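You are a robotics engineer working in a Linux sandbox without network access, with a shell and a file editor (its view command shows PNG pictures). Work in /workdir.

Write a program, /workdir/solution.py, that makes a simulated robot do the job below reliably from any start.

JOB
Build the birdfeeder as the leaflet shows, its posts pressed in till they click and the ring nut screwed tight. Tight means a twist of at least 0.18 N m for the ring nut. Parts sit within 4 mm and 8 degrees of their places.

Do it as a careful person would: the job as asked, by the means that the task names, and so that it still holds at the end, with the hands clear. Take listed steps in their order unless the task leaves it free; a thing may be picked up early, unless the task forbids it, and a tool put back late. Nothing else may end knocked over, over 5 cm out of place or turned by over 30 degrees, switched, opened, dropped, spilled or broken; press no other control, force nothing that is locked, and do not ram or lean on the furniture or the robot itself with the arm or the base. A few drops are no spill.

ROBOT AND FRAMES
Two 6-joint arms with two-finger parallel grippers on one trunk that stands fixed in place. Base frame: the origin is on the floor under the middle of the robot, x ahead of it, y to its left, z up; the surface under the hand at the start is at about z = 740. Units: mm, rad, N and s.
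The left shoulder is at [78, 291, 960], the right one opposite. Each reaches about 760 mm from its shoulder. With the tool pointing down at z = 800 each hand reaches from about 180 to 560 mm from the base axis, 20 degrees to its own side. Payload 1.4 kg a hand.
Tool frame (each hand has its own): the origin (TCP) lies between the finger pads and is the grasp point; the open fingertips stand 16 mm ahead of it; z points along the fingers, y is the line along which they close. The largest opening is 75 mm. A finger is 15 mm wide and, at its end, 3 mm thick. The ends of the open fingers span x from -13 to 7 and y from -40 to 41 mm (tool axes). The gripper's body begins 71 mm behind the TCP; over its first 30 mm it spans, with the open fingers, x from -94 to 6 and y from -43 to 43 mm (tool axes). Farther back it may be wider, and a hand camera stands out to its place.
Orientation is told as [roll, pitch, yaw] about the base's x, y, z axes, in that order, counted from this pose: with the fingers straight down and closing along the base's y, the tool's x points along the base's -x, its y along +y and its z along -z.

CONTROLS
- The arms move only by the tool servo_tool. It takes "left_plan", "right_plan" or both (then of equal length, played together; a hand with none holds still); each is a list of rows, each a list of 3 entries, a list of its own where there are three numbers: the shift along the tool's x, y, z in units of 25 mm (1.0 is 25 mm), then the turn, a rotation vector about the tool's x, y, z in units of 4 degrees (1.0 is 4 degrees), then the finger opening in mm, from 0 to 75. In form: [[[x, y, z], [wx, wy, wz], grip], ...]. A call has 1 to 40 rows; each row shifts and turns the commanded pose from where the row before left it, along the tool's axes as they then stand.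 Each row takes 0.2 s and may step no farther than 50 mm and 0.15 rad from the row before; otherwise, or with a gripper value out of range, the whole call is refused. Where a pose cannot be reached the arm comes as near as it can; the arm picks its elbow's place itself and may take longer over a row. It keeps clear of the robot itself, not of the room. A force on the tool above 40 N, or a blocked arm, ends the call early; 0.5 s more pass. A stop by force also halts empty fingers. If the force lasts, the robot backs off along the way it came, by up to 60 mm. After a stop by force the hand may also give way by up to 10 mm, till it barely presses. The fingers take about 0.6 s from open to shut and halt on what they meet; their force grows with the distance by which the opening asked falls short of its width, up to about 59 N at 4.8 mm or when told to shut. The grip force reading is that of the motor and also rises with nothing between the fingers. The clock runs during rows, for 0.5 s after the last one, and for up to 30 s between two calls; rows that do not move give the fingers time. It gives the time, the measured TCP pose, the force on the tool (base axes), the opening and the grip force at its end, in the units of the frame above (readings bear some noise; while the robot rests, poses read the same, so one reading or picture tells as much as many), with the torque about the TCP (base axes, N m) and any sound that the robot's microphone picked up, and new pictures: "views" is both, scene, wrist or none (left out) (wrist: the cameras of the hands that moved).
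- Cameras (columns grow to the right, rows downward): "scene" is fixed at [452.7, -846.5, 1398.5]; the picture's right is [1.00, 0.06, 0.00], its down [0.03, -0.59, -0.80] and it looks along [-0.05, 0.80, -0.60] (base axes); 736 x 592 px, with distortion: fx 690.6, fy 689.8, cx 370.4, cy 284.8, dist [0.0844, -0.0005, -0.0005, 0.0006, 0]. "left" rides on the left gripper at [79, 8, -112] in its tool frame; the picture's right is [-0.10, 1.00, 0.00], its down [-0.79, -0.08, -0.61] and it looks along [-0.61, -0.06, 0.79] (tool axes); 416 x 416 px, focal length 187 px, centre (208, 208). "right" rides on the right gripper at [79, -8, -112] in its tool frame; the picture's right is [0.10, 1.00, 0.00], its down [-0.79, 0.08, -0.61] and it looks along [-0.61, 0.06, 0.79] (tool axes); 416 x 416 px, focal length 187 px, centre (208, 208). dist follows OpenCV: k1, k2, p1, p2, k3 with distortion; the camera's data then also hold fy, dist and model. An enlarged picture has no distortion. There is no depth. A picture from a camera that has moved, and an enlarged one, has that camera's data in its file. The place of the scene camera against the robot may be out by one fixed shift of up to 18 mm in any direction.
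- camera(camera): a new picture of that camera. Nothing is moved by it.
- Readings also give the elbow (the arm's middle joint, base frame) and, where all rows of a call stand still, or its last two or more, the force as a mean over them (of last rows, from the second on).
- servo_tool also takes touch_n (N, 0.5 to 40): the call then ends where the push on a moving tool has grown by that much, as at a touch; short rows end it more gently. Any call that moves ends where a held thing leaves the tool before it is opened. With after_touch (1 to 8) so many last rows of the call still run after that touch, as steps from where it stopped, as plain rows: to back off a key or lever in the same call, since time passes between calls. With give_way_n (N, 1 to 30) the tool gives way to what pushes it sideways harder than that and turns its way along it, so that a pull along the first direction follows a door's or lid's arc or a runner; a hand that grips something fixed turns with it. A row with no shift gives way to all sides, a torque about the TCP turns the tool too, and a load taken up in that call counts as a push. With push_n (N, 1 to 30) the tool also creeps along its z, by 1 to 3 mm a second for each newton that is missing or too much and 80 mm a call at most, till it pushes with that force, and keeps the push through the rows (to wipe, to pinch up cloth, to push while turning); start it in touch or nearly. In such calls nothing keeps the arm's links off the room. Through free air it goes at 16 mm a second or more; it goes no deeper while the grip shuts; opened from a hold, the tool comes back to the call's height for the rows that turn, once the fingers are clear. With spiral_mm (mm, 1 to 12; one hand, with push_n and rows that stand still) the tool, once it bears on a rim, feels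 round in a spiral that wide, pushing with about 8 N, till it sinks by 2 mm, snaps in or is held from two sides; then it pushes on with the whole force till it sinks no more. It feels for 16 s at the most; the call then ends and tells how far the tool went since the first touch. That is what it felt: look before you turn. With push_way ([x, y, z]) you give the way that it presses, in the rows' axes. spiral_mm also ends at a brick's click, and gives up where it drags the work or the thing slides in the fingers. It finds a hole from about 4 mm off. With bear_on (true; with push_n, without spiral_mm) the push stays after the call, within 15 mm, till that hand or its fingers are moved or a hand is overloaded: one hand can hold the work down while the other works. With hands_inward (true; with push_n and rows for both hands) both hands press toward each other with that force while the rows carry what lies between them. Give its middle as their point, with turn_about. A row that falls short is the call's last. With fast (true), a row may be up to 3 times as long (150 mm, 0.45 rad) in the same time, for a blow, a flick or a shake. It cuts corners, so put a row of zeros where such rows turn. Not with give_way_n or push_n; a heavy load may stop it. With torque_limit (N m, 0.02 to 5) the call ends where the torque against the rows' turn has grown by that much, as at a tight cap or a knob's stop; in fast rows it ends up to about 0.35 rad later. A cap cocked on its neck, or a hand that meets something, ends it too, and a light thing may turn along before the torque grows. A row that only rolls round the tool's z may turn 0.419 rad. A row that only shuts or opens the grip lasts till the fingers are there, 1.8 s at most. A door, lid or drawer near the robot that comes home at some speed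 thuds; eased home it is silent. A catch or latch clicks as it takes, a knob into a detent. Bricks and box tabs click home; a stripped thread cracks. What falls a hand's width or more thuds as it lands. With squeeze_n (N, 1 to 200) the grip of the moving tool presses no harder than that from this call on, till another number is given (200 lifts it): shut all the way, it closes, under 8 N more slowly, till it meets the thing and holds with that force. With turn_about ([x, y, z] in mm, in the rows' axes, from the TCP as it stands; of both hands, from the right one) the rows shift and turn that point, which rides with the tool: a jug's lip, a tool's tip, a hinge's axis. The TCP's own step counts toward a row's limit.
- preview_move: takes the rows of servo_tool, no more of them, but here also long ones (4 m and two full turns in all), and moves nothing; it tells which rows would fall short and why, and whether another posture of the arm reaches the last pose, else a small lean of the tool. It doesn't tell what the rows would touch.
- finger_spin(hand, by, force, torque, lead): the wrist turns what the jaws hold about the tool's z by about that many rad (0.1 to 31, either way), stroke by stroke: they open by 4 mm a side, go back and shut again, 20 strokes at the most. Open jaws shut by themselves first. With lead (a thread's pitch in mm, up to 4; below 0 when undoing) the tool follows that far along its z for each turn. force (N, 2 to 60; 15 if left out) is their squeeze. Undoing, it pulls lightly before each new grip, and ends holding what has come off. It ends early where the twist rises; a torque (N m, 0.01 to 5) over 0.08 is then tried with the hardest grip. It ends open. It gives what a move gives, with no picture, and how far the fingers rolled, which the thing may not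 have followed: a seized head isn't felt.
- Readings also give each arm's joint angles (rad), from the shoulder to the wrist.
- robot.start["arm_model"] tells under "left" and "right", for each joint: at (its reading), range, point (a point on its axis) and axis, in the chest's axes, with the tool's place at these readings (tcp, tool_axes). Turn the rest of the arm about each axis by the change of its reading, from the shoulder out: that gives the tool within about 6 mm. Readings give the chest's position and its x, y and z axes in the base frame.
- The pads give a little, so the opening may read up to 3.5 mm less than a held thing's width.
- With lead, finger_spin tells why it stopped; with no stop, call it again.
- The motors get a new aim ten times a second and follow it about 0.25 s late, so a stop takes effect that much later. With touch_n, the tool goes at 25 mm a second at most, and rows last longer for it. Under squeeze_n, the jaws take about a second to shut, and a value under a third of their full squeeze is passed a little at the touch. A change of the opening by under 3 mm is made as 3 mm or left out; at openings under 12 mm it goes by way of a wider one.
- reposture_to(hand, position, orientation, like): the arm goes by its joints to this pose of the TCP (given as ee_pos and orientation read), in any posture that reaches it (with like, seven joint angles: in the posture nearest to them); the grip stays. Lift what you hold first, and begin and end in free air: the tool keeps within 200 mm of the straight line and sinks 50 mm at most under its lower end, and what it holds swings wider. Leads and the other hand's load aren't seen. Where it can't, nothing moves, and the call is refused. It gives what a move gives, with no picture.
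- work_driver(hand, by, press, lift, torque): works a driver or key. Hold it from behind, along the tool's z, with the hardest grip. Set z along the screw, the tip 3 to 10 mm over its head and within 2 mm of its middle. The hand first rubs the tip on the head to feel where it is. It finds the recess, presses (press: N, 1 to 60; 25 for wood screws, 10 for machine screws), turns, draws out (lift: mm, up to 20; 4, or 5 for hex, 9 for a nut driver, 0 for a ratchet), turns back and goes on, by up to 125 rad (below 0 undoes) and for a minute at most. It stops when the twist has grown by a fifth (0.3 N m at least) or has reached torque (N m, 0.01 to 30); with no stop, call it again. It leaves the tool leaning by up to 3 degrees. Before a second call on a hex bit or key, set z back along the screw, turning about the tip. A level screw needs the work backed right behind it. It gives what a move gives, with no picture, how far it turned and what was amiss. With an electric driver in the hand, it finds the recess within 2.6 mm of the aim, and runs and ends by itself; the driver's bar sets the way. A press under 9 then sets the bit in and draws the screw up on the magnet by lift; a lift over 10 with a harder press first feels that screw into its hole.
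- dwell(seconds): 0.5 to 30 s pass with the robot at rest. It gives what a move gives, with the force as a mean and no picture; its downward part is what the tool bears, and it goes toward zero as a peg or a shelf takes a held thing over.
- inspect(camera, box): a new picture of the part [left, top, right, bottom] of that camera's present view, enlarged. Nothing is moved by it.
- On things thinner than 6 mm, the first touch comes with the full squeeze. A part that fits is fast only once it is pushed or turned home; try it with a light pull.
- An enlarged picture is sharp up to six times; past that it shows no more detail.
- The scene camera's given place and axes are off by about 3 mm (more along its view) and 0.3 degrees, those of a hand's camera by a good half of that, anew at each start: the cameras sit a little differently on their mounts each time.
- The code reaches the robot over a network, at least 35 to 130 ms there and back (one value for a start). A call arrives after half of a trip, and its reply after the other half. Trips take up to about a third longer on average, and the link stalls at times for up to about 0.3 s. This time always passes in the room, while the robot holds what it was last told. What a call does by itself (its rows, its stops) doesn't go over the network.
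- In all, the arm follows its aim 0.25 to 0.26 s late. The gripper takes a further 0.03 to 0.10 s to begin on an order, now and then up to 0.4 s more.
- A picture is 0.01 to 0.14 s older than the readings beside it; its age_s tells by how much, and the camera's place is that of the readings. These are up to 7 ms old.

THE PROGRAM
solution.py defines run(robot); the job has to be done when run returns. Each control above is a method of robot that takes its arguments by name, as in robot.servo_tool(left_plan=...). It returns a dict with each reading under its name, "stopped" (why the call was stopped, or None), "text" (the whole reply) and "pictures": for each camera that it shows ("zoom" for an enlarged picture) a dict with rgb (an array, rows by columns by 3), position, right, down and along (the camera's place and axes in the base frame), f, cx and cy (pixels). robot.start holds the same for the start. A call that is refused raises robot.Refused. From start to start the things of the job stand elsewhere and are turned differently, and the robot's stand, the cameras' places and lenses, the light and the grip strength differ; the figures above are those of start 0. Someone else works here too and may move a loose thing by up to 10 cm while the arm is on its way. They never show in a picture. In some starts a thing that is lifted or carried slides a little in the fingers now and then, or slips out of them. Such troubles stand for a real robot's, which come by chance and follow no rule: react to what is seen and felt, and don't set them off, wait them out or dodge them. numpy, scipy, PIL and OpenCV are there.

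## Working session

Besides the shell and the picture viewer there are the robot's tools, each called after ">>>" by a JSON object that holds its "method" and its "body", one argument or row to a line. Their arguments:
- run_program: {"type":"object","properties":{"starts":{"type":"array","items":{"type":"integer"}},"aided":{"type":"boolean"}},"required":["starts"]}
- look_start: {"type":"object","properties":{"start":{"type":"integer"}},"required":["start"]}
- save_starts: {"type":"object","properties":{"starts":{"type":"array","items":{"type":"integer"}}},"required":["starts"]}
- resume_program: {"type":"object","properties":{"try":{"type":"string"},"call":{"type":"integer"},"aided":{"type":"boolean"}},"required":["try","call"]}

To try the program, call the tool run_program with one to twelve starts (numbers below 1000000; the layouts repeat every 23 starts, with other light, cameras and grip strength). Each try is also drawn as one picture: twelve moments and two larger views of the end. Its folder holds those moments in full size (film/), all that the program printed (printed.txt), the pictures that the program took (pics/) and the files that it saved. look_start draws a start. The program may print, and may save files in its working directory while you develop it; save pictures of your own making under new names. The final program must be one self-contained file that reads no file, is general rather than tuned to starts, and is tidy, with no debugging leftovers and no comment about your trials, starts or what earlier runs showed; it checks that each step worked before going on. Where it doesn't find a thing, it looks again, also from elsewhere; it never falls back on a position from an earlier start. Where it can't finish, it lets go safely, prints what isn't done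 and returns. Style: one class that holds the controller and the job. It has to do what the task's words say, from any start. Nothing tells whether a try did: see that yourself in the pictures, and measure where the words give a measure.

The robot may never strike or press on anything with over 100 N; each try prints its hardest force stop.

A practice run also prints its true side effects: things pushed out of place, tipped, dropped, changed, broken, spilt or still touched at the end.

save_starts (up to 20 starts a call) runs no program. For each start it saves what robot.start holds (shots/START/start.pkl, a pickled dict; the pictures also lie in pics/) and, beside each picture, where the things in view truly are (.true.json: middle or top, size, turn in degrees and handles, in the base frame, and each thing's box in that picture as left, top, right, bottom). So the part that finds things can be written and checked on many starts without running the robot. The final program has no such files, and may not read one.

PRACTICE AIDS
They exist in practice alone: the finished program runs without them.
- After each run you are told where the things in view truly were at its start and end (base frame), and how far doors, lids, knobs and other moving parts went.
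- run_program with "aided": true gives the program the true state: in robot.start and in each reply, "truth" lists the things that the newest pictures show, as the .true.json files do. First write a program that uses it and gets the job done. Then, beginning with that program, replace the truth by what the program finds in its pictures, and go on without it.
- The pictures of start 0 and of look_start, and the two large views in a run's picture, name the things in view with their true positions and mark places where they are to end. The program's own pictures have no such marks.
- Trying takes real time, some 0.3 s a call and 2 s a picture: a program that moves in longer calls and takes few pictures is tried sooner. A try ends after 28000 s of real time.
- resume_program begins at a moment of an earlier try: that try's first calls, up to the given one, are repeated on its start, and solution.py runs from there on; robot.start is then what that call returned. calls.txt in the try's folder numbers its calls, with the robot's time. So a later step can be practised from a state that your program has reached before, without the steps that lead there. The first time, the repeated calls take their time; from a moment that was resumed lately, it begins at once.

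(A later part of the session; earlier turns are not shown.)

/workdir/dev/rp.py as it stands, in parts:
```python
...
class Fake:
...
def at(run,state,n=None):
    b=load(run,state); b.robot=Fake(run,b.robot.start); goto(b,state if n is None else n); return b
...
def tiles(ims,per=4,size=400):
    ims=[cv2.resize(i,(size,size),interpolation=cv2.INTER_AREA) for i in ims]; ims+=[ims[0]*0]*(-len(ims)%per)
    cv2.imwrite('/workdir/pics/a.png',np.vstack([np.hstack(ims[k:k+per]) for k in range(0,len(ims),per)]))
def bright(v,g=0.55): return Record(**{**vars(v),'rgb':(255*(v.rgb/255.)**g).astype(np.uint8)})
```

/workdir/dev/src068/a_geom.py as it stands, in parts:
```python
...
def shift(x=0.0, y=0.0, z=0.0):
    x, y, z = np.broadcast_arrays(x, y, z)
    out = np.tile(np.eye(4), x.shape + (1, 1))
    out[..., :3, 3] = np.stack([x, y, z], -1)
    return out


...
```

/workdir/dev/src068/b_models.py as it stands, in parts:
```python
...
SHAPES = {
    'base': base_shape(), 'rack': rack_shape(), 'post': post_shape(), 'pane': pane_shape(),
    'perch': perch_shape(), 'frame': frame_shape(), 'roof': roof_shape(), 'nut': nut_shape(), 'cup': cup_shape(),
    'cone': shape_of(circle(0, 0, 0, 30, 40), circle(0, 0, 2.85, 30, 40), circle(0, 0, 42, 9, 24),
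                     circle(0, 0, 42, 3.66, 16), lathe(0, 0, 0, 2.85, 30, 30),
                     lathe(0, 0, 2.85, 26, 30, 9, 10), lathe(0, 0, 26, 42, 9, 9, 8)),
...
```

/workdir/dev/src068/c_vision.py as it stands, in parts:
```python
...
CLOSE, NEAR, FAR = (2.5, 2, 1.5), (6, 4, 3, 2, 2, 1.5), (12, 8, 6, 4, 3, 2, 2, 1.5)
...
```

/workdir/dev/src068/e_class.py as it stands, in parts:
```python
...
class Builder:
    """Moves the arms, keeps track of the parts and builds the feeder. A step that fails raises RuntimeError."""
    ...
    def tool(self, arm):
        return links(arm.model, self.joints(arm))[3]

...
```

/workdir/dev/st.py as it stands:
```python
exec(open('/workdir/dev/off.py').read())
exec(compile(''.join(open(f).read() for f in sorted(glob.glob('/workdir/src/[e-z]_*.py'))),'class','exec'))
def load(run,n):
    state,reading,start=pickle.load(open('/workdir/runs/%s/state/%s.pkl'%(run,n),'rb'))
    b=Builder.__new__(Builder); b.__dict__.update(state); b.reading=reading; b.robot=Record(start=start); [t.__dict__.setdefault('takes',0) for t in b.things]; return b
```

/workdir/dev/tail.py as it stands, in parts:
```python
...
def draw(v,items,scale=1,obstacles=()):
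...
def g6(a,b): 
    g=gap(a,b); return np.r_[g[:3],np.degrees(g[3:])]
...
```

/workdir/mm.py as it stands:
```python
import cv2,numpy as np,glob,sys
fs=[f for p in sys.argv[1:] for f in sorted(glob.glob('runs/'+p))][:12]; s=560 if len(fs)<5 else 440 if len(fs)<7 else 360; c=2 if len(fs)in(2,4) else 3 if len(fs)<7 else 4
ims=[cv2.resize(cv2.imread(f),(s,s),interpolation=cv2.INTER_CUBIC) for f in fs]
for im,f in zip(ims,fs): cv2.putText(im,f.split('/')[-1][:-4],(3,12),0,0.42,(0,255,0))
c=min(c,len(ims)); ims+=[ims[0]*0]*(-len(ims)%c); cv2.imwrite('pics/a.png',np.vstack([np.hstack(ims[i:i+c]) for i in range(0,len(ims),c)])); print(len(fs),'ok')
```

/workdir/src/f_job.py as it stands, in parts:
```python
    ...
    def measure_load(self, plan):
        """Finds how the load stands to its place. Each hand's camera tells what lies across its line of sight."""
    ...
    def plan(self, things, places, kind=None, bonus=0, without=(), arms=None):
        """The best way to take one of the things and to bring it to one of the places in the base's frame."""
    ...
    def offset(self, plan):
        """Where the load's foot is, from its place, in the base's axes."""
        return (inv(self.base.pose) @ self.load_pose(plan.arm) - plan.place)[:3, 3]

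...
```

```bash
cd /workdir && cat > /tmp/t5.py <<'EOF'
exec(open('/workdir/dev/rp.py').read())
f=Fake('069_start92',None)
for n in range(581,594):
    if n in f.moves:
        m=f.moves[n]; r=m['r']; print(n,{k:(v if k not in('left_plan','right_plan') else (len(v),v[-1][2])) for k,v in m.items() if k not in('r','n')} if 0 else [k for k in m if k not in('r','n')],r['right_ee_pos'],np.degrees(r['right_orientation']).round(),r['right_contact_force'],r['right_width'],r['right_finger_force'],r.get('heard'))
EOF
python3 /tmp/t5.py; python3 mm.py '069_start92/v/058[36]_measure*jpg'  '069_start92/v/0599*jpg'; grep "plan [lr]" runs/069_start92/log.txt | awk -F'[][ ]' '$2>=470 && $2<=580' | cut -c1-150
```

```text
581 ['name', 'k', 'aims'] [396.0, -6.4, 826.1] [  2. -45.  -3.] [-0.2, 0.2, -1.5] 19.1 0.1 None
582 ['name', 'k', 'aims'] [649.8, -371.2, 831.8] [-29. -21.  77.] [1.3, 0.2, 1.0] 25.1 0.1 None
584 ['name', 'k', 'aims'] [647.5, -366.5, 812.8] [-29. -22.  77.] [-7.7, 1.2, 1.8] 25.1 0.1 None
585 ['name', 'k', 'aims'] [650.5, -365.1, 805.3] [-30. -22.  78.] [1.5, 0.0, 1.4] 25.1 0.1 None
587 ['name', 'k', 'aims'] [649.1, -363.8, 792.0] [-29. -22.  78.] [0.8, 0.2, 1.2] 25.1 0.0 None
588 ['name', 'k', 'aims'] [648.7, -363.9, 782.8] [-30. -22.  78.] [-3.6, -0.1, 3.3] 25.1 0.0 thud
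589 ['name', 'k', 'aims'] [649.6, -364.5, 782.7] [-30. -22.  78.] [3.3, -0.2, -0.3] 0.0 45.3 None
590 ['name', 'k', 'aims'] [649.3, -364.2, 782.3] [-30. -22.  78.] [0.4, 0.0, 1.6] 0.0 45.2 None
593 ['name', 'k', 'aims'] [650.2, -364.5, 827.4] [-30. -22.  78.] [1.0, -0.7, -2.4] 0.0 45.3 None
3 ok
[486 719s 983w]   plan left v7.5 [250.03  -2.68] -42/-11/0 -> [  0. 107.] 90/-12/0 rel 0.0 grip [-2.13  0.02 44.89]
[486 719s 984w]   plan left v11.7 [250.03  -2.68] -42/0/0 -> [-107.    0.] 0/0/0 rel 0.0 grip [-0.65  0.01 44.  ]
[486 719s 985w]   plan right v12.2 [250.03  -2.68] 137/24/0 -> [  -0. -107.] 90/24/0 rel 0.0 grip [-2.74  0.02 45.45]
[486 719s 986w]   plan right v12.0 [250.03  -2.68] 137/24/0 -> [107.  -0.] 0/24/0 rel 0.0 grip [-2.74  0.02 45.45]
[516 764s 1042w]   plan left v8.8 [ 247.4  -177.33] -146/45/0 -> [-107.    0.] 0/45/0 rel 0.0 grip [-35.54   0.    44.25]
[516 764s 1043w]   plan right v10.1 [ 247.4  -177.33] 33/0/0 -> [  -0. -107.] 90/0/0 rel 0.0 grip [-19.38   0.    44.  ]
[516 764s 1045w]   plan right v10.1 [ 247.4  -177.33] 33/0/0 -> [107.  -0.] 0/0/0 rel 0.0 grip [-19.38   0.    44.  ]
[547 811s 1112w]   plan right v7.8 [591.31  35.23] 75/45/0 -> [  -0. -107.] 90/44/0 rel 0.0 grip [-44.41  -0.02  44.27]
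[547 811s 1114w]   plan right v7.9 [591.31  35.23] 75/45/0 -> [107.  -0.] 0/44/0 rel 0.0 grip [-44.41  -0.02  44.27]
[580 854s 1184w]   plan right v-0.2 [ 657.47 -367.04] 67/26/-28 -> [  -0. -107.] 90/24/0 rel 0.0 grip [-2.7  -0.02 45.46]
```

View /workdir/pics/a.png

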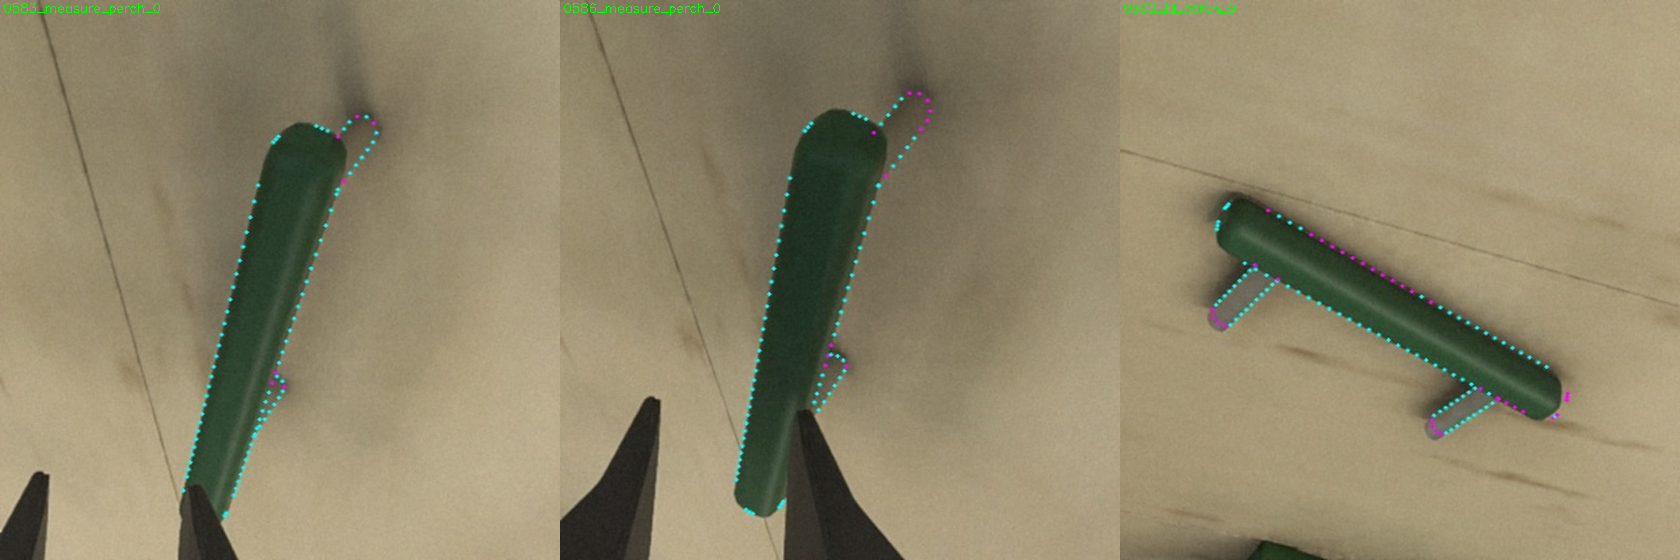

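```bash
cd /workdir && for s in 91 93 99; do echo == $s; n=$(grep "RAISED" runs/069_start$s/log.txt | head -1 | awk -F'[][ ]' '{print $2}'); awk -F'[][ ]' -v n=$n '$2>=n-14 && $2<=n+14' runs/069_start$s/log.txt | grep -v "CHECKP\|-> None\|measure_load\|install RAISED\|plan   \|fit_feeder\|find_base\|search" | cut -c1-200 | uniq | head -22; done; grep -l BUG runs/069_start*/log.txt; grep -h "reply" runs/069_start*/log.txt | sed 's/^[^ ]* [^ ]* [^ ]* *//; s/row [0-9]*/row/' | cut -c1-150 | sort | uniq -c | sort -rn | head -12
```

```text
== 91
[823 1215s 1629w] grasp 
[825 1219s 1632w]   fit measure nut q0.90 87 [-0.79 -1.29  0.08 -1.58  0.23 -0.2 ]
[828 1221s 1634w]   fit measure nut q0.91 88 [-0.16 -0.74 -0.26 -0.41 -0.56  0.07]
[830 1223s 1636w]   fit measure nut q0.88 85 [-0.26  0.37 -0.19 -0.98 -0.29 -0.01]
[834 1227s 1639w]   held 16.7 [ 1.02 -0.    0.02  0.    0.    0.  ]
[836 1229s 1641w] line_up 
[837 1229s 1644w]    reply {'stopped': 'stopped in row 6 (left hand): the held thing left the tool; the commanded pose is now the measured one'} []
[837 1232s 1644w] line_up RAISED the left arm was stopped on its way
[839 1232s 1646w] TROUBLE the left arm was stopped on its way []
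[839 1232s 1646w] install nut
[842 1239s 1651w] scan left ['nut']
[844 1239s 1654w]   identify nut OK s0.83/0.77 q0.89 104 [466.1 349.9 749.8  -4.2 137.6 115.8]
[844 1239s 1654w]   plan left v11.8 [466.1  349.91] -87/35/0 -> [0. 0.] 93/-64/0 rel 0.0 grip [-0.32 11.26  9.79]
[844 1239s 1654w] take 
[844 1239s 1654w] grasp 
[846 1243s 1656w]   fit measure nut q0.91 88 [ 0.33 -2.22 -0.42 -0.53 -0.83  0.56]
[849 1245s 1659w]   fit measure nut q0.86 83 [ 0.11 -0.55 -0.41 -0.82  0.05 -0.25]
== 93
[794 1118s 1528w] install nut
[794 1118s 1528w]   plan left v10.9 [315.57 279.68] 74/35/0 -> [0. 0.] -145/-66/0 rel 0.0 grip [-0.56 11.32  9.52]
[794 1118s 1528w] take 
[794 1118s 1528w] grasp 
[796 1125s 1533w]   fit measure nut q0.90 88 [ 0.81  0.24 -0.04  0.84 -0.61  0.62]
[799 1127s 1534w]   fit measure nut q0.90 87 [ 0.18  1.91  0.2   0.99 -0.01  0.32]
[801 1128s 1536w]   fit measure nut q0.85 82 [ 0.24  0.21 -0.23  0.93 -0.19 -0.1 ]
[805 1132s 1539w]   held 16.9 [ 1.04  0.   -1.04  0.   -0.    0.  ]
[806 1132s 1540w]    reply {'stopped': 'stopped in row 4 (left hand): the held thing left the tool; the commanded pose is now the measured one'} []
[806 1134s 1540w] take RAISED the nut did not come up with the hand
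[808 1134s 1541w] TROUBLE the nut did not come up with the hand []
[809 1136s 1542w] install nut
[812 1143s 1547w] scan left ['nut']
[814 1143s 1550w]   identify nut OK s0.76/0.86 q0.87 90 [316.7 281.8 750.3 100.3 -12.9 -10.2]
[814 1143s 1550w]   plan left v9.6 [316.71 281.8 ] 75/45/0 -> [0. 0.] 91/-55/0 rel 0.0 grip [ 0.05 10.63 10.56]
[814 1143s 1551w] take 
[814 1143s 1551w] grasp 
[816 1149s 1555w]   fit measure nut q0.90 87 [ 1.38  0.41 -0.12  1.09  3.18  1.24]
[819 1151s 1556w]   fit measure nut q0.94 92 [ 0.27  0.03  0.14  0.98 -0.27 -0.19]
== 99
[392 682s 893w]   identify post no s0.71/0.75 q0.57 82 [185.7 160.3 749.6  65.8  75.2  74.9]
[394 694s 899w] scan right ['post']
[397 703s 906w] scan left ['post']
[399 703s 908w]   identify post no s0.59/0.69 q0.69 87 [186.1 159.9 749.4  65.8  74.5  74.1]
[401 712s 914w] scan right ['post']
[404 720s 920w] scan left ['post']
[406 720s 924w]   identify post OK s0.55/0.66 q0.94 116 [187.8 162.3 748.6  65.5  74.3  73.9]
[406 720s 924w]   -> True
[406 720s 924w] confirm RAISED the post did not stay in its place
[408 720s 925w] TROUBLE the post did not stay in its place []
[408 720s 925w] install post
[410 724s 927w]   no plan
[410 724s 928w] plan  
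[410 724s 928w]   plan left v29.4 [187.76 162.34] 6/-11/0 -> [ 94.4  -83.82] -89/77/0 rel 0.0 grip [-0.09 10.89 12.43]
[410 724s 928w] plan  
[410 724s 928w]   plan right v23.8 [187.76 162.34] 6/-11/0 -> [-35.49 -89.04] 90/77/0 rel 0.0 grip [-0.09 10.89 12.43]
[410 724s 928w] take 
[410 724s 928w] grasp 
[412 729s 932w]   fit measure post q0.90 75 [-2.05 -2.36 -1.48 -0.47 -0.17 -0.04]
[415 732s 934w]   fit measure post q0.86 32 [-0.05  0.23  0.3   0.99  0.01  0.31]
[419 736s 938w]   held 17.2 [ 1.28  0.   -0.77 -0.    0.   -0.  ]
     48 reply {'heard': 'snap'} []
     25 reply {'stopped': "stopped in row (right hand): the force on the tool changed by as much as was asked; the commanded pose now lies on the row's line, 
     17 reply {'stopped': 'stopped in row (left hand): the held thing left the tool; the commanded pose is now the measured one'} []
     13 reply {'stopped': "stopped in row (left hand): the force on the tool changed by as much as was asked; the commanded pose now lies on the row's line, a
     12 reply {'stopped': 'stopped in row (right hand): the held thing left the tool; the commanded pose is now the measured one'} []
      4 reply {'stopped': 'stopped in row (left hand): the torque grew by the amount asked; the commanded pose is now the measured one'} []
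      1 reply {'stopped': 'stopped in row (right hand): the torque grew by the amount asked; the commanded pose is now the measured one'} []
      1 reply {'stopped': 'stopped in row (left hand): the force on the tool passed its limit at 52 N (the readings are from after the stop); the commanded po
      1 reply {'stopped': 'stopped in row (left hand): the force on the tool passed its limit at 50 N (the readings are from after the stop); the commanded po
      1 reply {'stopped': 'stopped in row (left hand): the arm was blocked (forearm on something outside); the commanded pose is now the measured one'} []
      1 reply {'right hand out of reach, approached as far as the arm can': 'row (row 10: joint 4 at its end (1 is at the shoulder); short by 2.0 mm and 0.07 
      1 reply {'left hand out of reach, approached as far as the arm can': 'row (row 12: joint 4 at its end (1 is at the shoulder); short by 2.0 mm and 0.087 
```

```bash
cd /workdir && cat src/g_nut.py
```

```text
    # ------------------------------------------------------------ screwing the nut

    def nut_height(self, arm, nut):
        """Finds anew where the feeder's top is, and how high the nut stands above the washer.
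        Returns None if the nut doesn't show upright on the rod."""
        seat = np.array([0, 0, WASHER_TOP])
        view = self.look(arm, carry(self.base.pose, [seat + (30 * i, 30 * j, z) for i, j in CORNERS for z in (-40, 25)]))
        found = self.fit_feeder(view, (4, 4, 2, 0.7, 0.7, 3), seat, 8)
        if found.quality < 0.4:
            raise RuntimeError('the roof cannot be made out')
        self.move(self.base, found.pose)
        found = max((locate([view], BARREL, self.base.pose @ shift(z=WASHER_TOP + height), (1, 1, 2, 1, 1, 0.1),
                            [], np.zeros(3), 1) for height in (0, 3, 6)), key=worth)
        if found.quality < 0.45:
            return None
        nut.pose = found.pose
        return (inv(self.base.pose) @ nut.pose)[2, 3] - WASHER_TOP

    def follow(self, arm, joints, **options):
        return self.play(arm, links(arm.plain, np.array(joints))[3], **options)

    def twist(self, arm):
        return self.reading[arm.name + '_torque'][2]

    def rehearse(self, arm, joints):
        """Makes a stroke with open fingers. Returns, along it, the joints' lag and the twist that friction feigns."""
        lags, twists = [np.zeros(6)], []
        for aim in joints:
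            self.follow(arm, [aim + lags[-1]])
            lags.append(aim + lags[-1] - self.joints(arm))
            twists.append(self.twist(arm))
        return np.array(lags[1:]), np.array(twists)

    def tighten(self, arm, aims, twists):
        """Turns on step by step with the hardest grip. Returns whether the twist was reached."""
        self.set_fingers(arm, 0)
        felt = [0]
        for aim, friction in zip(aims, twists):
            if self.width(arm) < 3:
                break
            self.follow(arm, [aim])
            felt.append(self.twist(arm) - friction)
            if min(felt[-2:]) > TWIST:
                return True
        return False

    def screw(self, nut):
        """Screws the nut down and tight, stroke by stroke. The strokes keep their axis, lest they drag the feeder
        along, unless the fingers miss the ring. After setbacks, a nut that may sit cocked is given a few light
        strokes to right it."""
        foot = carry(self.base.pose, (0, 0, WASHER_TOP))
        (_, tools), arm = max(((widest_stroke(arm.model, foot, self.obstacles(None, nut)), arm) for arm in self.arms),
                              key=lambda option: option[0][0])
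        self.park(self.other(arm))
        arm.opening = STROKE_OPENING
        self.travel(arm, shift(*foot + (0, 0, 40)) @ tools[0])
        self.move(self.base, self.base_seen(arm, np.array([0, 0, WASHER_TOP])))
        self.reach(arm, shift(*nut.pose[:3, 3] + (0, 0, 3)) @ tools[0], 12)
        self.nut_height(arm, nut)
        axis = nut.pose[:3, 3].copy()
        joints = joints_for(arm.model, shift(*axis) @ tools)
        lags, twists = self.rehearse(arm, joints)
        newton = np.array([winding(arm.model, aim, axis, (0, 0, -1)) for aim in joints])
        tight, snug, blind, before, slack = False, False, 0, np.inf, 6
        for _ in range(45):
            self.set_fingers(arm, STROKE_OPENING)
            self.follow(arm, joints[norm((joints - self.joints(arm)) * LEVERS, axis=1).argmin()::-1])
            height = self.nut_height(arm, nut)
            blind = blind + 1 if height is None else 0
            if tight or blind > (4 if self.failures > 1 else 1):
                break
            miss = nut.pose[:3, 3] - axis
            axis += miss * np.r_[[1 - slack / max(norm(miss[:2]), 6)] * 2, 1]
            if norm((axis - foot)[:2]) > 18:
                raise RuntimeError('the feeder has slid')
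            joints = joints_for(arm.model, shift(*axis) @ tools)
            self.follow(arm, (joints + lags)[:2])
            self.set_fingers(arm, 0, 15)
            if not blind and height < (1.5 if snug or height > before - 0.15 else 0.2):
                tight = self.tighten(arm, (joints + lags + 7 * newton)[2:], twists[2:])
                self.glide(arm, arm.read, 5)
            else:
                snug = self.follow(arm, (joints + lags + 2 * newton)[2:], torque_limit=0.25)
            before, slack = before if blind else height, 6 if self.width(arm) > 3 else 0
        self.reach(arm, shift(z=45) @ self.tool(arm), 12)
        if blind:
            raise RuntimeError('the nut cannot be seen on the rod')
        if not tight or height > 1.2:
            raise RuntimeError('the nut is not screwed down tight')
```

```bash
cd /workdir && n=$(grep "left the tool" runs/069_start99/log.txt | head -1 | awk -F'[][ ]' '{print $2}'); echo $n; n=$(grep "strayed" runs/069_start99/log.txt | head -1 | awk -F'[][ ]' '{print $2}');  awk -F'[][ ]' -v n=$n '$2>=n-32 && $2<=n' runs/069_start99/log.txt | grep -v "CHECKP\|-> None\|measure_load\|install RAISED\|plan   \|fit_feeder\|find_base\|search" | cut -c1-200 | uniq | head -40; for s in 90 91 93 95 96 97 98 99 100 101; do echo -n "$s: "; grep "  h " runs/069_start$s/log.txt | awk '{printf "%s ",$5}'; echo; done
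```

```text
[329 554s 699w]     creep<press [ 3.25 -2.2   3.58] rot [ 0.36 -0.33 -0.32] F [2.1, 2.0, 17.2] lag [ 1.   -2.62 -9.7 ] w 17.2
[330 556s 701w]     creep<press [ 4.45 -2.    2.91] rot [ 0.26 -0.09 -0.1 ] F [0.5, 0.1, 18.1] lag [ -3.49  -6.68 -11.49] w 17.2
[331 557s 703w]     creep<press [ 5.4  -3.03  2.35] rot [-0.02  0.04  0.15] F [0.1, 0.2, 22.0] lag [ -5.73 -10.8  -13.22] w 17.2
[332 558s 705w]     creep<press [ 8.04 -3.96  1.17] rot [-0.61  0.52 -0.  ] F [-0.6, 0.4, 23.0] lag [ -8.15 -12.73 -14.19] w 17.2
[333 559s 707w]     creep<press [ 8.46 -3.69  0.24] rot [-0.39  0.4  -0.02] F [1.4, 2.6, 27.6] lag [ -8.47 -12.14 -15.74] w 17.2
[334 561s 709w]     creep<press [ 9.22 -4.8  -0.61] rot [-0.67  0.52 -0.  ] F [-0.3, 0.4, 25.6] lag [ -8.83 -13.86 -17.15] w 17.2
[335 562s 711w]     creep<press [10.37 -5.96 -3.86] rot [-0.88  0.76 -0.08] F [0.2, 0.0, 26.5] lag [ -8.75 -13.92 -16.24] w 17.2
[336 563s 713w]     creep<press [10.69 -5.46 -4.24] rot [-0.99  0.76 -0.2 ] F [-0.6, -0.3, 28.9] lag [ -9.06 -13.59 -18.34] w 17.2
[337 564s 714w]     creep<press [ 9.82 -5.78 -5.15] rot [-1.    0.76 -0.08] F [0.0, -1.0, 32.4] lag [ -8.34 -13.69 -19.98] w 17.2
[338 566s 718w]     glide<press [ 3.78 -0.31  3.8 ] rot [ 0.26 -0.16 -0.51] F [-1.3, -0.9, 12.3] lag [ 2.05  1.94 -7.25] w 17.2
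[338 566s 718w]   -> False
[338 566s 718w] press 
[339 568s 720w]     creep<press [ 3.55 -1.3   3.4 ] rot [ 0.21 -0.15 -0.4 ] F [-2.4, -3.0, 14.5] lag [ 0.23 -2.38 -9.5 ] w 17.2
[340 569s 722w]     creep<press [ 3.73 -2.24  2.92] rot [ 0.1  -0.03 -0.26] F [1.8, 2.1, 19.7] lag [ -1.86  -6.24 -11.53] w 17.2
[341 570s 724w]     creep<press [ 5.06 -1.83  2.76] rot [-0.12  0.21 -0.17] F [-2.0, -0.8, 20.1] lag [ -5.1   -8.56 -13.77] w 17.2
[342 572s 726w]     creep<press [ 7.09 -3.34  0.84] rot [-0.5   0.4  -0.14] F [1.1, 1.8, 22.8] lag [ -5.25  -9.44 -14.19] w 17.2
[343 573s 728w]     creep<press [ 7.49 -3.23  0.34] rot [-0.5   0.4  -0.14] F [0.5, 2.1, 25.7] lag [ -5.98  -9.69 -16.15] w 17.2
[344 574s 730w]     creep<press [ 7.81 -4.26 -1.33] rot [-0.67  0.52 -0.  ] F [0.9, 1.2, 27.4] lag [ -5.9  -10.56 -16.9 ] w 17.2
[345 575s 732w]     creep<press [ 9.14 -4.72 -4.17] rot [-0.94  0.76 -0.08] F [-0.9, -0.6, 27.2] lag [ -6.1   -9.88 -16.48] w 17.2
[346 576s 734w]     creep<press [ 8.96 -5.02 -4.57] rot [-0.94  0.76 -0.08] F [0.9, 2.5, 32.3] lag [ -5.02  -8.79 -18.66] w 17.2
[347 578s 736w]     creep<press [ 4.63 -3.54 -6.14] rot [-0.16  0.49 -0.12] F [-1.5, -2.0, 32.8] lag [ -5.34 -10.13 -19.84] w 17.3
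[348 580s 739w]     glide<press [-1.05  0.64  3.37] rot [ 1.05 -0.36 -0.43] F [0.6, 2.2, 11.7] lag [ 1.35 -1.16 -6.95] w 17.2
[348 580s 739w]   -> False
[348 580s 739w] let_go 
[351 583s 742w] confirm 
[352 583s 743w]   fit confirm post q0.28 26 [-0.18 -0.8  -0.53  0.19  0.03  0.  ]
[352 583s 745w]   fit confirm post q0.38 36 [-0.18 12.54  7.65  9.3   0.14  0.58]
[353 583s 747w]   fit confirm post q0.37 37 [ 3.37 -0.05 -3.28 -0.07 -0.28 -0.55]
[353 583s 749w]   fit confirm post q0.47 54 [-3.36 -1.71 11.33  1.42 -0.08 -2.52]
[357 592s 756w]   fit confirm post q0.26 32 [ 0.65 -1.8  -0.5  -0.63  1.54  0.24]
[357 592s 757w]   fit confirm post q0.28 39 [  4.15 -12.93   0.35  -3.     0.06   4.93]
[361 603s 765w]   fit confirm post q0.16 20 [-1.13  0.86 -0.76 -1.13  2.12 -0.06]
[361 603s 766w]   fit confirm post q0.24 35 [-4.99  7.46  3.48  7.18  0.5   0.52]
[361 603s 766w] strayed post
90: 6.28 6.23 5.99 5.5 5.09 4.5 4.01 3.44 2.99 2.42 1.89 1.45 0.97 0.51 0.38 0.19 
91: 5.76 5.84 5.72 5.23 4.6 4.15 3.64 3.04 2.74 1.98 1.58 1.02 0.7 0.18 -0.04 
93: 5.87 5.86 5.67 5.18 4.57 3.99 3.59 3.03 2.53 1.98 1.54 1.1 0.5 0.12 0.05 
95: 5.99 5.95 5.67 5.27 4.79 4.23 3.72 3.2 2.67 2.15 1.65 1.15 0.64 0.22 0.07 0.07 
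96: 5.91 6.21 5.65 5.52 5.0 4.21 4.06 3.5 3.01 2.55 1.99 1.36 1.15 0.64 0.34 0.3 
97: 5.8 5.64 5.63 5.35 4.6 4.31 3.94 3.26 2.59 2.0 1.72 1.22 0.72 0.17 -0.08 
98: 5.95 6.06 5.67 5.42 4.79 4.28 3.91 3.49 2.71 2.2 1.84 1.3 0.76 0.31 0.05 -0.01 
99: 5.97 5.64 5.73 5.28 4.65 4.18 3.62 3.03 2.61 2.16 1.62 1.14 0.68 0.12 -0.0 
100: 6.01 6.09 5.91 5.42 4.87 4.61 4.08 3.48 2.71 2.23 1.73 1.24 0.81 0.3 0.07 0.03 
101: 5.88 5.97 5.72 5.24 4.61 4.21 3.87 3.05 2.58 2.02 1.69 1.2 0.59 0.15 -0.14 
```

```bash
cd /workdir && awk -F'[][ ]' '$2>=283 && $2<=321' runs/069_start99/log.txt | grep -v "CHECKP\|-> None\|measure_load\|install RAISED\|plan   \|find_base\|search" | cut -c1-170 | uniq | head -60; ls runs/069_start99/v | grep jpg | awk '$0>"0300" && $0<"0354"' | tr '\n' ' '
```

```text
[284 487s 594w] install post
[284 487s 595w]   plan right v12.7 [ 508.57 -382.94] 0/12/0 -> [-45. -45.] 87/11/0 rel 0.0 grip [ -0.54  -0.01 116.11]
[284 487s 595w] take 
[285 491s 597w] grasp 
[287 495s 601w]   fit measure rack q0.92 269 [ 2.09 -1.99 -1.76 -0.35  0.08  0.03]
[287 495s 601w]   fit measure post q0.90 83 [-0.02  0.04  0.01  0.03 -0.05 -0.03]
[290 497s 603w]   fit measure rack q0.87 233 [ 0.02 -2.01 -2.07 -0.13 -0.02 -0.13]
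[290 497s 603w]   fit measure post q0.88 81 [-0.01  0.08 -0.02  0.06 -0.17 -0.05]
[292 499s 604w]   fit measure rack q0.90 280 [ 0.08  0.1  -1.87  0.02 -0.06 -0.03]
[292 499s 604w]   fit measure post q0.95 105 [-0.04  0.08 -0.02  0.08 -0.27 -0.02]
[296 503s 608w]   held 17.2 [ 0.84 -0.    0.49 -0.    0.    0.  ]
[298 506s 611w] line_up 
[300 515s 627w]   fit fit_feeder base q0.87 474 [-0.62 -0.83  1.29  0.15 -0.3  -0.11]
[300 515s 627w] watch  
[302 519s 632w]   fit fit_feeder base q0.83 717 [-0.04  0.49 -0.83 -0.18  0.29 -0.09]
[302 519s 632w]   eye [ 34.81 340.73 160.2 ] -62/49/0
[303 519s 633w]   fit fit_feeder base q0.96 216 [ 0.   -0.03  0.14 -0.01 -0.02  0.  ]
[304 519s 642w]   fit fit_feeder base q0.85 644 [ 0.35  0.15  0.2  -0.01  0.    0.05]
[304 519s 647w]   seen None [-4.73  0.11 23.8 ] rot [ 2.38  0.05 -0.92] F [0.1, 0.8, -1.1] lag [ 0.53 -0.11 -0.21] w 17.2
[305 528s 651w]     step<line_up [-1.55  0.14 23.79] rot [ 0.45 -0.2  -0.22] F [-2.3, -4.6, -0.3] lag [ 0.74 -0.68 -1.68] w 17.2
[306 528s 652w]   fit fit_feeder base q0.97 198 [-1.07  0.63 -0.18 -0.05 -0.09  0.19]
[307 528s 653w]   fit fit_feeder base q0.85 608 [ 0.32  0.11  0.1  -0.   -0.01  0.03]
[307 528s 654w]   seen None [-2.71  1.61 22.15] rot [ 0.27 -0.31  0.65] F [-2.3, -4.6, -0.3] lag [ 0.73 -1.44 -2.13] w 17.2
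[307 528s 654w]   offset [-2.71  1.61 22.15]
[307 528s 654w] enter 
[308 530s 655w]     step<enter [ 2.36 -0.67 14.72] rot [-0.32  0.22  0.32] F [-2.0, -2.2, 1.6] lag [ 0.99  0.15 -0.87] w 17.2
[309 530s 656w]   fit fit_feeder base q0.96 183 [ 0.25  0.09 -0.34 -0.01 -0.01 -0.05]
[310 530s 658w]   fit fit_feeder base q0.87 561 [ 0.06  0.07  0.05  0.   -0.    0.  ]
[310 530s 660w]   seen None [ 1.09 -1.56 13.79] rot [-0.46  0.48  0.43] F [-2.0, -2.2, 1.6] lag [ 1.1  -1.11 -0.67] w 17.2
[311 532s 662w]     step<aim_at_mouth [ 2.63 -0.68 15.  ] rot [-0.29  0.29  0.08] F [1.5, 3.5, 0.9] lag [ 1.13  0.85 -0.13] w 17.2
[312 532s 663w]   fit fit_feeder base q0.95 181 [ 0.83 -0.15  0.45 -0.01 -0.02 -0.02]
[313 532s 664w]   fit fit_feeder base q0.87 559 [ 0.13  0.03 -0.01  0.01 -0.01  0.02]
[313 532s 665w]   seen None [ 0.97 -1.03 13.36] rot [-0.53  0.16  0.09] F [1.5, 3.5, 0.9] lag [ 0.96 -0.35 -0.14] w 17.2
[314 535s 667w]     step<aim_at_mouth [-0.64  0.22 17.99] rot [ 0.01 -0.02  0.07] F [0.6, 0.9, 0.5] lag [ 0.61 -0.88 -2.76] w 17.2
[315 535s 668w]   fit fit_feeder base q0.96 188 [-0.5  -0.29 -0.3   0.    0.01 -0.01]
[316 535s 670w]   fit fit_feeder base q0.86 573 [ 0.13  0.08  0.09  0.   -0.01  0.01]
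[316 535s 672w]   seen None [-0.39  1.02 22.43] rot [ 0.28 -0.26 -0.39] F [0.6, 0.9, 0.5] lag [ 0.84 -1.91 -2.85] w 17.2
[317 538s 674w]     glide<enter [ 2.33 -0.95  5.59] rot [ 0.15 -0.15 -0.29] F [1.7, 3.7, 5.5] lag [ 2.71  0.22 -1.49] w 17.2
[317 538s 674w] lower 
[318 539s 676w]     glide<lower [ 2.8  -1.68  4.08] rot [ 0.37 -0.22 -0.35] F [0.6, -0.8, 13.1] lag [ 3.55  1.14 -7.55] w 17.2
[318 539s 676w] press 
[319 541s 678w]     creep<press [ 3.72 -1.35  3.48] rot [ 0.54 -0.22 -0.41] F [1.4, 1.3, 17.1] lag [ 0.03 -2.14 -9.6 ] w 17.2
[320 542s 679w]     creep<press [ 3.98 -2.14  2.8 ] rot [ 0.26 -0.21 -0.3 ] F [-0.9, -0.9, 18.5] lag [ -2.93  -8.31 -11.36] w 17.2
[321 543s 681w]     creep<press [ 5.61 -2.98  2.56] rot [-0.02 -0.02 -0.09] F [0.3, 0.0, 20.9] lag [ -5.76 -11.82 -13.36] w 17.2
0300_fit_feeder_base_0.jpg 0302_fit_feeder_base_0.jpg 0303_fit_feeder_base_0.jpg 0304_fit_feeder_base_0.jpg 0306_fit_feeder_base_0.jpg 0307_fit_feeder_base_0.jpg 0309_fit_feeder_base_0.jpg 0310_fit_feeder_base_0.jpg 0312_fit_feeder_base_0.jpg 0313_fit_feeder_base_0.jpg 0315_fit_feeder_base_0.jpg 0316_fit_feeder_base_0.jpg 0352_confirm_post_0.jpg 0352_confirm_post_0b.jpg 0353_confirm_post_0.jpg 0353_confirm_post_0b.jpg 
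```

```bash
cd /workdir && python3 mm.py '069_start99/v/030[34]_fit*jpg' '069_start99/v/031[2356]_fit*jpg' '069_start99/v/035[23]_confirm_post_0.jpg'
```

```text
8 ok
```

View /workdir/pics/a.png

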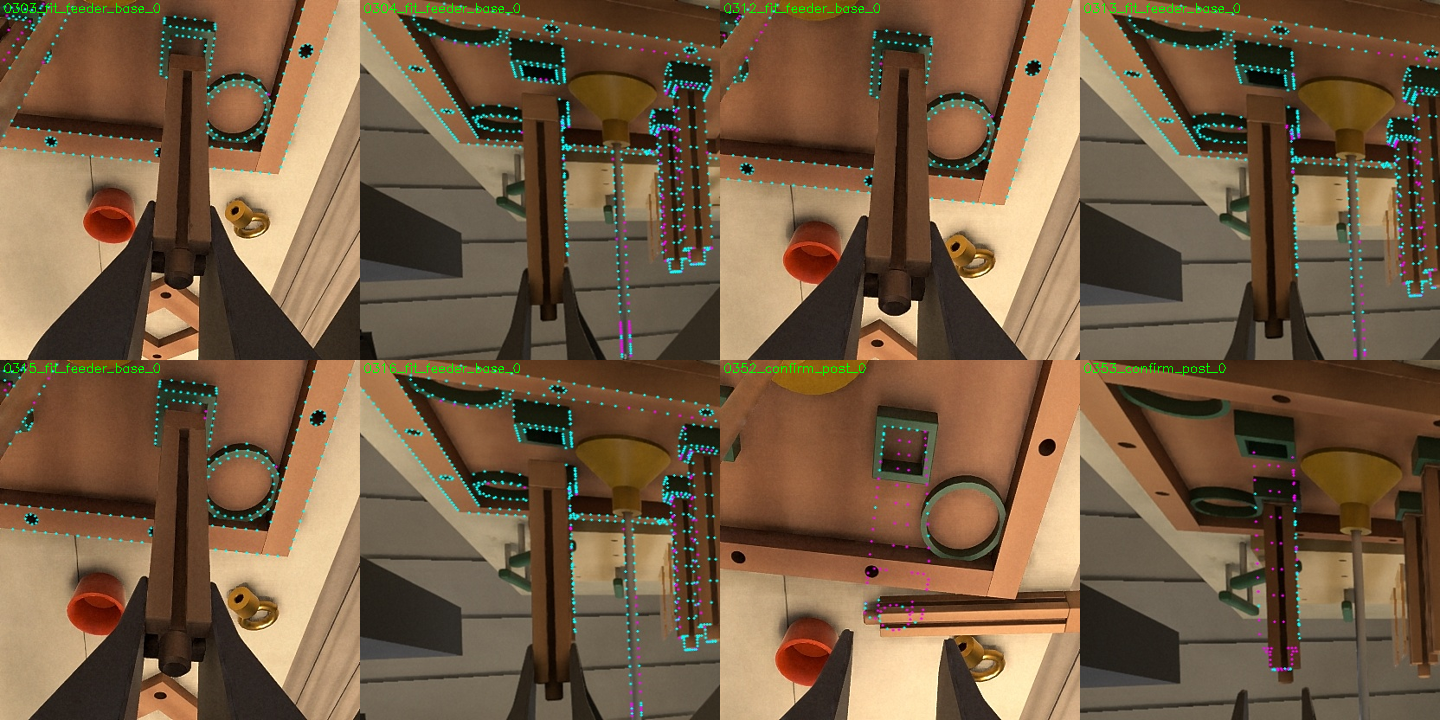

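```bash
cd /workdir && cat runs/069_start99/state/index.txt | awk '{printf "%s ",$1}' | cut -c1-100; echo; grep -h -A1 "press $" runs/06[249]_start*/log.txt | grep -c "press $"; grep -h "\-> False" -B1 runs/06[249]_start*/log.txt | grep -c "glide<press"; grep -n "def fit(" -A48 src/c_vision.py | head -80; grep -n "def worth" -A4 src/c_vision.py; grep -n "^NEAR\|^FAR\|^CLOSE\|NEAR.*=" src/c_vision.py | head -3
```

```text
134 155 164 188 209 231 244 266 284 307 406 436 446 460 483 498 519 531 552 561 582 592 612 626 650 

141
3
126:def fit(views, shape, start, spread, obstacles=(), search=0, anchor=None, reaches=NEAR, where=None):
127-    """Fits the shape's pose to the edges in the views.
128-
129-    spread is how far its anchor point is expected to lie from start: mm along and degrees about
130-    the outer axes. The result's quality is the share of the edge points in view that were found,
131-    and its doubt is the covariance of a step about its pivot.
132-    """
133-    anchor = shape.middle if anchor is None else anchor
134-    prior = np.diag(np.r_[spread[:3], radians(spread[3:])] ** -2.0)
135-    where, first = start if where is None else where, carry(start, anchor)
136-    for reach in reaches:
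137-        found = []
138-        for view in views:
139-            points, spots, normals = samples(view, shape, where, obstacles)
140-            if len(points) > 5:
141-                spots = spots + (best_slide(view, spots, normals, search)[0] if search else 0)
142-                offset, weight = nearest_edges(view, spots, normals, reach)
143-                found.append((view, points, spots + offset[:, None] * normals, normals, weight))
144-        if not found:
145-            return Record(pose=start, quality=0.0, count=0, seen=0, pivot=first, doubt=inv(prior))
146-        for scale in (0.6 * reach + search, 0.45 * reach, 0.3 * reach, 0.3 * reach):
147-            pivot = carry(where, anchor)
148-            information, good = prior.copy(), []
149-            pull = -prior @ np.r_[pivot - first, turn_of(where @ inv(start))]
150-            for view, points, targets, normals, weight in found:
151-                world = carry(where, points)
152-                local = carry(inv(view.camera), world)
153-                flat = local[:, :2] / local[:, 2:]
154-                miss = ((targets - flat * view.f - view.centre) * normals).sum(1)
155-                slope = np.c_[normals, -(normals * flat).sum(1)] * view.f / local[:, 2:] @ view.camera[:3, :3].T
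156-                slope = np.c_[slope, np.cross(world - pivot, slope)]
157-                trust = weight / (1 + (miss / scale) ** 2) ** 2
158-                trust *= min(1, INDEPENDENT_SAMPLES / (trust.sum() + 1e-9))
159-                information += slope.T @ (slope * trust[:, None])
160-                pull += slope.T @ (trust * miss)
161-                good += list((np.abs(miss) < 1.2) & (weight > 0.2))
162-            where = nudged(where, np.linalg.solve(information, pull), pivot)
163-        search = 0
164-    return Record(pose=where, quality=np.mean(good), count=sum(good), seen=len(good), pivot=pivot,
165-                  doubt=inv(information))
166-
167-
168-def worth(found):
169-    return found.count * found.quality
170-
171-
172-def doubt_at(found, point, frame=np.eye(4)):
173-    """A fit's covariance for a step about a point; frame is that in which the fit was made."""
174-    turn = frame[:3, :3]
168:def worth(found):
169-    return found.count * found.quality
170-
171-
172-def doubt_at(found, point, frame=np.eye(4)):
5:CLOSE, NEAR, FAR = (2.5, 2, 1.5), (6, 4, 3, 2, 2, 1.5), (12, 8, 6, 4, 3, 2, 2, 1.5)
126:def fit(views, shape, start, spread, obstacles=(), search=0, anchor=None, reaches=NEAR, where=None):
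```

```bash
cd /workdir && grep -n "def draw" -A14 dev/off.py dev/tail.py | head -24; cat > /tmp/t6.py <<'EOF'
exec(open('/workdir/dev/rp.py').read())
b=at('069_start99',307,302); p=b.task
p.thing.grip=p.grip@shift(0.84,0,0.49); p.gauged=False; p.usual=[.95,.95]
ims=[]
_f=Builder.fit_load
def fl(b,plan,view,start,spread,usual,reaches=NEAR):
    r=_f(b,plan,view,start,spread,usual,reaches); r0=_f(b,plan,view,start,spread,0,reaches)
    T=b.tool(plan.arm); d=lambda P:g6(T@inv(p.grip),T@P).round(1)
    print('n',b.robot.n,'usual',round(usual,2),'start',d(start)[:3],'first q%.2f %d'%(r0.quality,r0.count),d(r0.pose)[:3],'best q%.2f %d'%(r.quality,r.count),d(r.pose))
    if usual:
        for x in r0,r: ims.append(draw(bright(view),SHAPES['post'],T@x.pose))
    return r
Builder.fit_load=fl
b.measure_load(p); print(b.offset(p))
tiles(ims,4,420)
EOF
python3 /tmp/t6.py
```

```text
dev/off.py:21:def draw(v,items,scale=2,obstacles=()):
dev/off.py-22-    im=cv2.resize(v.rgb[...,::-1],None,fx=scale,fy=scale,interpolation=cv2.INTER_CUBIC)
dev/off.py-23-    for sh,T in items:
dev/off.py-24-        P,uv,n=samples(v,sh,T,obstacles)
dev/off.py-25-        if not len(P): continue
dev/off.py-26-        d,w=nearest_edges(v,uv,n,2)
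dev/off.py-27-        for p,dd,ww in zip((uv+0.5)*scale-0.5,d,w):
dev/off.py-28-            cv2.circle(im,tuple(np.round(p*16).astype(int).tolist()),18,(255,255,0) if abs(dd)<1.2 and ww>0.2 else (255,0,255),-1,cv2.LINE_AA,4)
dev/off.py-29-    return im
dev/off.py-30-def campose(p):
dev/off.py-31-    T=np.eye(4); T[:3,:3]=Rotation.from_matrix(np.array([p['right'],p['down'],p['along']],float).T).as_matrix(); T[:3,3]=p['position']; return T
dev/off.py-32-def toolpose(r,h):
dev/off.py-33-    T=np.eye(4); T[:3,:3]=Rotation.from_euler('xyz',r[h+'_orientation']).as_matrix(); T[:3,3]=r[h+'_ee_pos']; return T@about(1,pi)
dev/off.py-34-sys.path.insert(0,'/workdir'); from mont import mont
dev/off.py-35-NOB=np.zeros((0,4))
--
dev/tail.py:9:def draw(v,items,scale=1,obstacles=()):
dev/tail.py-10-    im=cv2.resize(v.rgb[...,::-1],None,fx=scale,fy=scale,interpolation=cv2.INTER_CUBIC)
dev/tail.py-11-    for sh,T in items:
dev/tail.py-12-        P,uv,n=samples(v,sh,T,obstacles)
dev/tail.py-13-        if not len(P): continue
dev/tail.py-14-        d,w=nearest_edges(v,uv,n,2)
dev/tail.py-15-        for p,dd,ww in zip((uv+0.5)*scale-0.5,d,w):
dev/tail.py-16-            cv2.circle(im,tuple(np.round(p*16).astype(int).tolist()),14,(255,255,0) if abs(dd)<1.2 and ww>0.2 else (255,0,255),-1,cv2.LINE_AA,4)
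n 303 usual 0.95 start [0.  0.7 0.7] first q0.65 62 [-0.6 -1.7  1.7] best q0.79 79 [-0.5  0.5 -3.4  0.3 -0.1  0.5]Traceback (most recent call last):
  File "/tmp/t6.py", line 14, in <module>
    b.measure_load(p); print(b.offset(p))
    ~~~~~~~~~~~~~~^^^
  File "class", line 599, in measure_load
  File "/tmp/t6.py", line 11, in fl
    for x in r0,r: ims.append(draw(bright(view),SHAPES['post'],T@x.pose))
                              ~~~~^^^^^^^^^^^^^^^^^^^^^^^^^^^^^^^^^^^^^^
  File "<string>", line 22, in draw
cv2.error: OpenCV(4.12.0) :-1: error: (-5:Bad argument) in function 'resize'
> Overload resolution failed:
>  - Argument 'fx' can not be treated as a double
>  - Argument 'fx' can not be treated as a double
```

```bash
cd /workdir && sed -i "s/draw(bright(view),SHAPES\['post'\],T@x.pose)/draw(bright(view,0.7),[(SHAPES['post'],T@x.pose)])/; s/tiles(ims,4,420)/tiles(ims,2,620)/" /tmp/t6.py && python3 /tmp/t6.py
```

```text
n 303 usual 0.95 start [0.  0.7 0.7] first q0.65 62 [-0.6 -1.7  1.7] best q0.79 79 [-0.5  0.5 -3.4  0.3 -0.1  0.5]
n 304 usual 0.95 start [ 0.   0.5 -3.4] first q0.74 90 [-0.2  0.4 -2. ] best q0.79 99 [-0.2 -1.3 -2.  -2.8  0.2  1. ]
[-1.59 -0.19 30.68]
```

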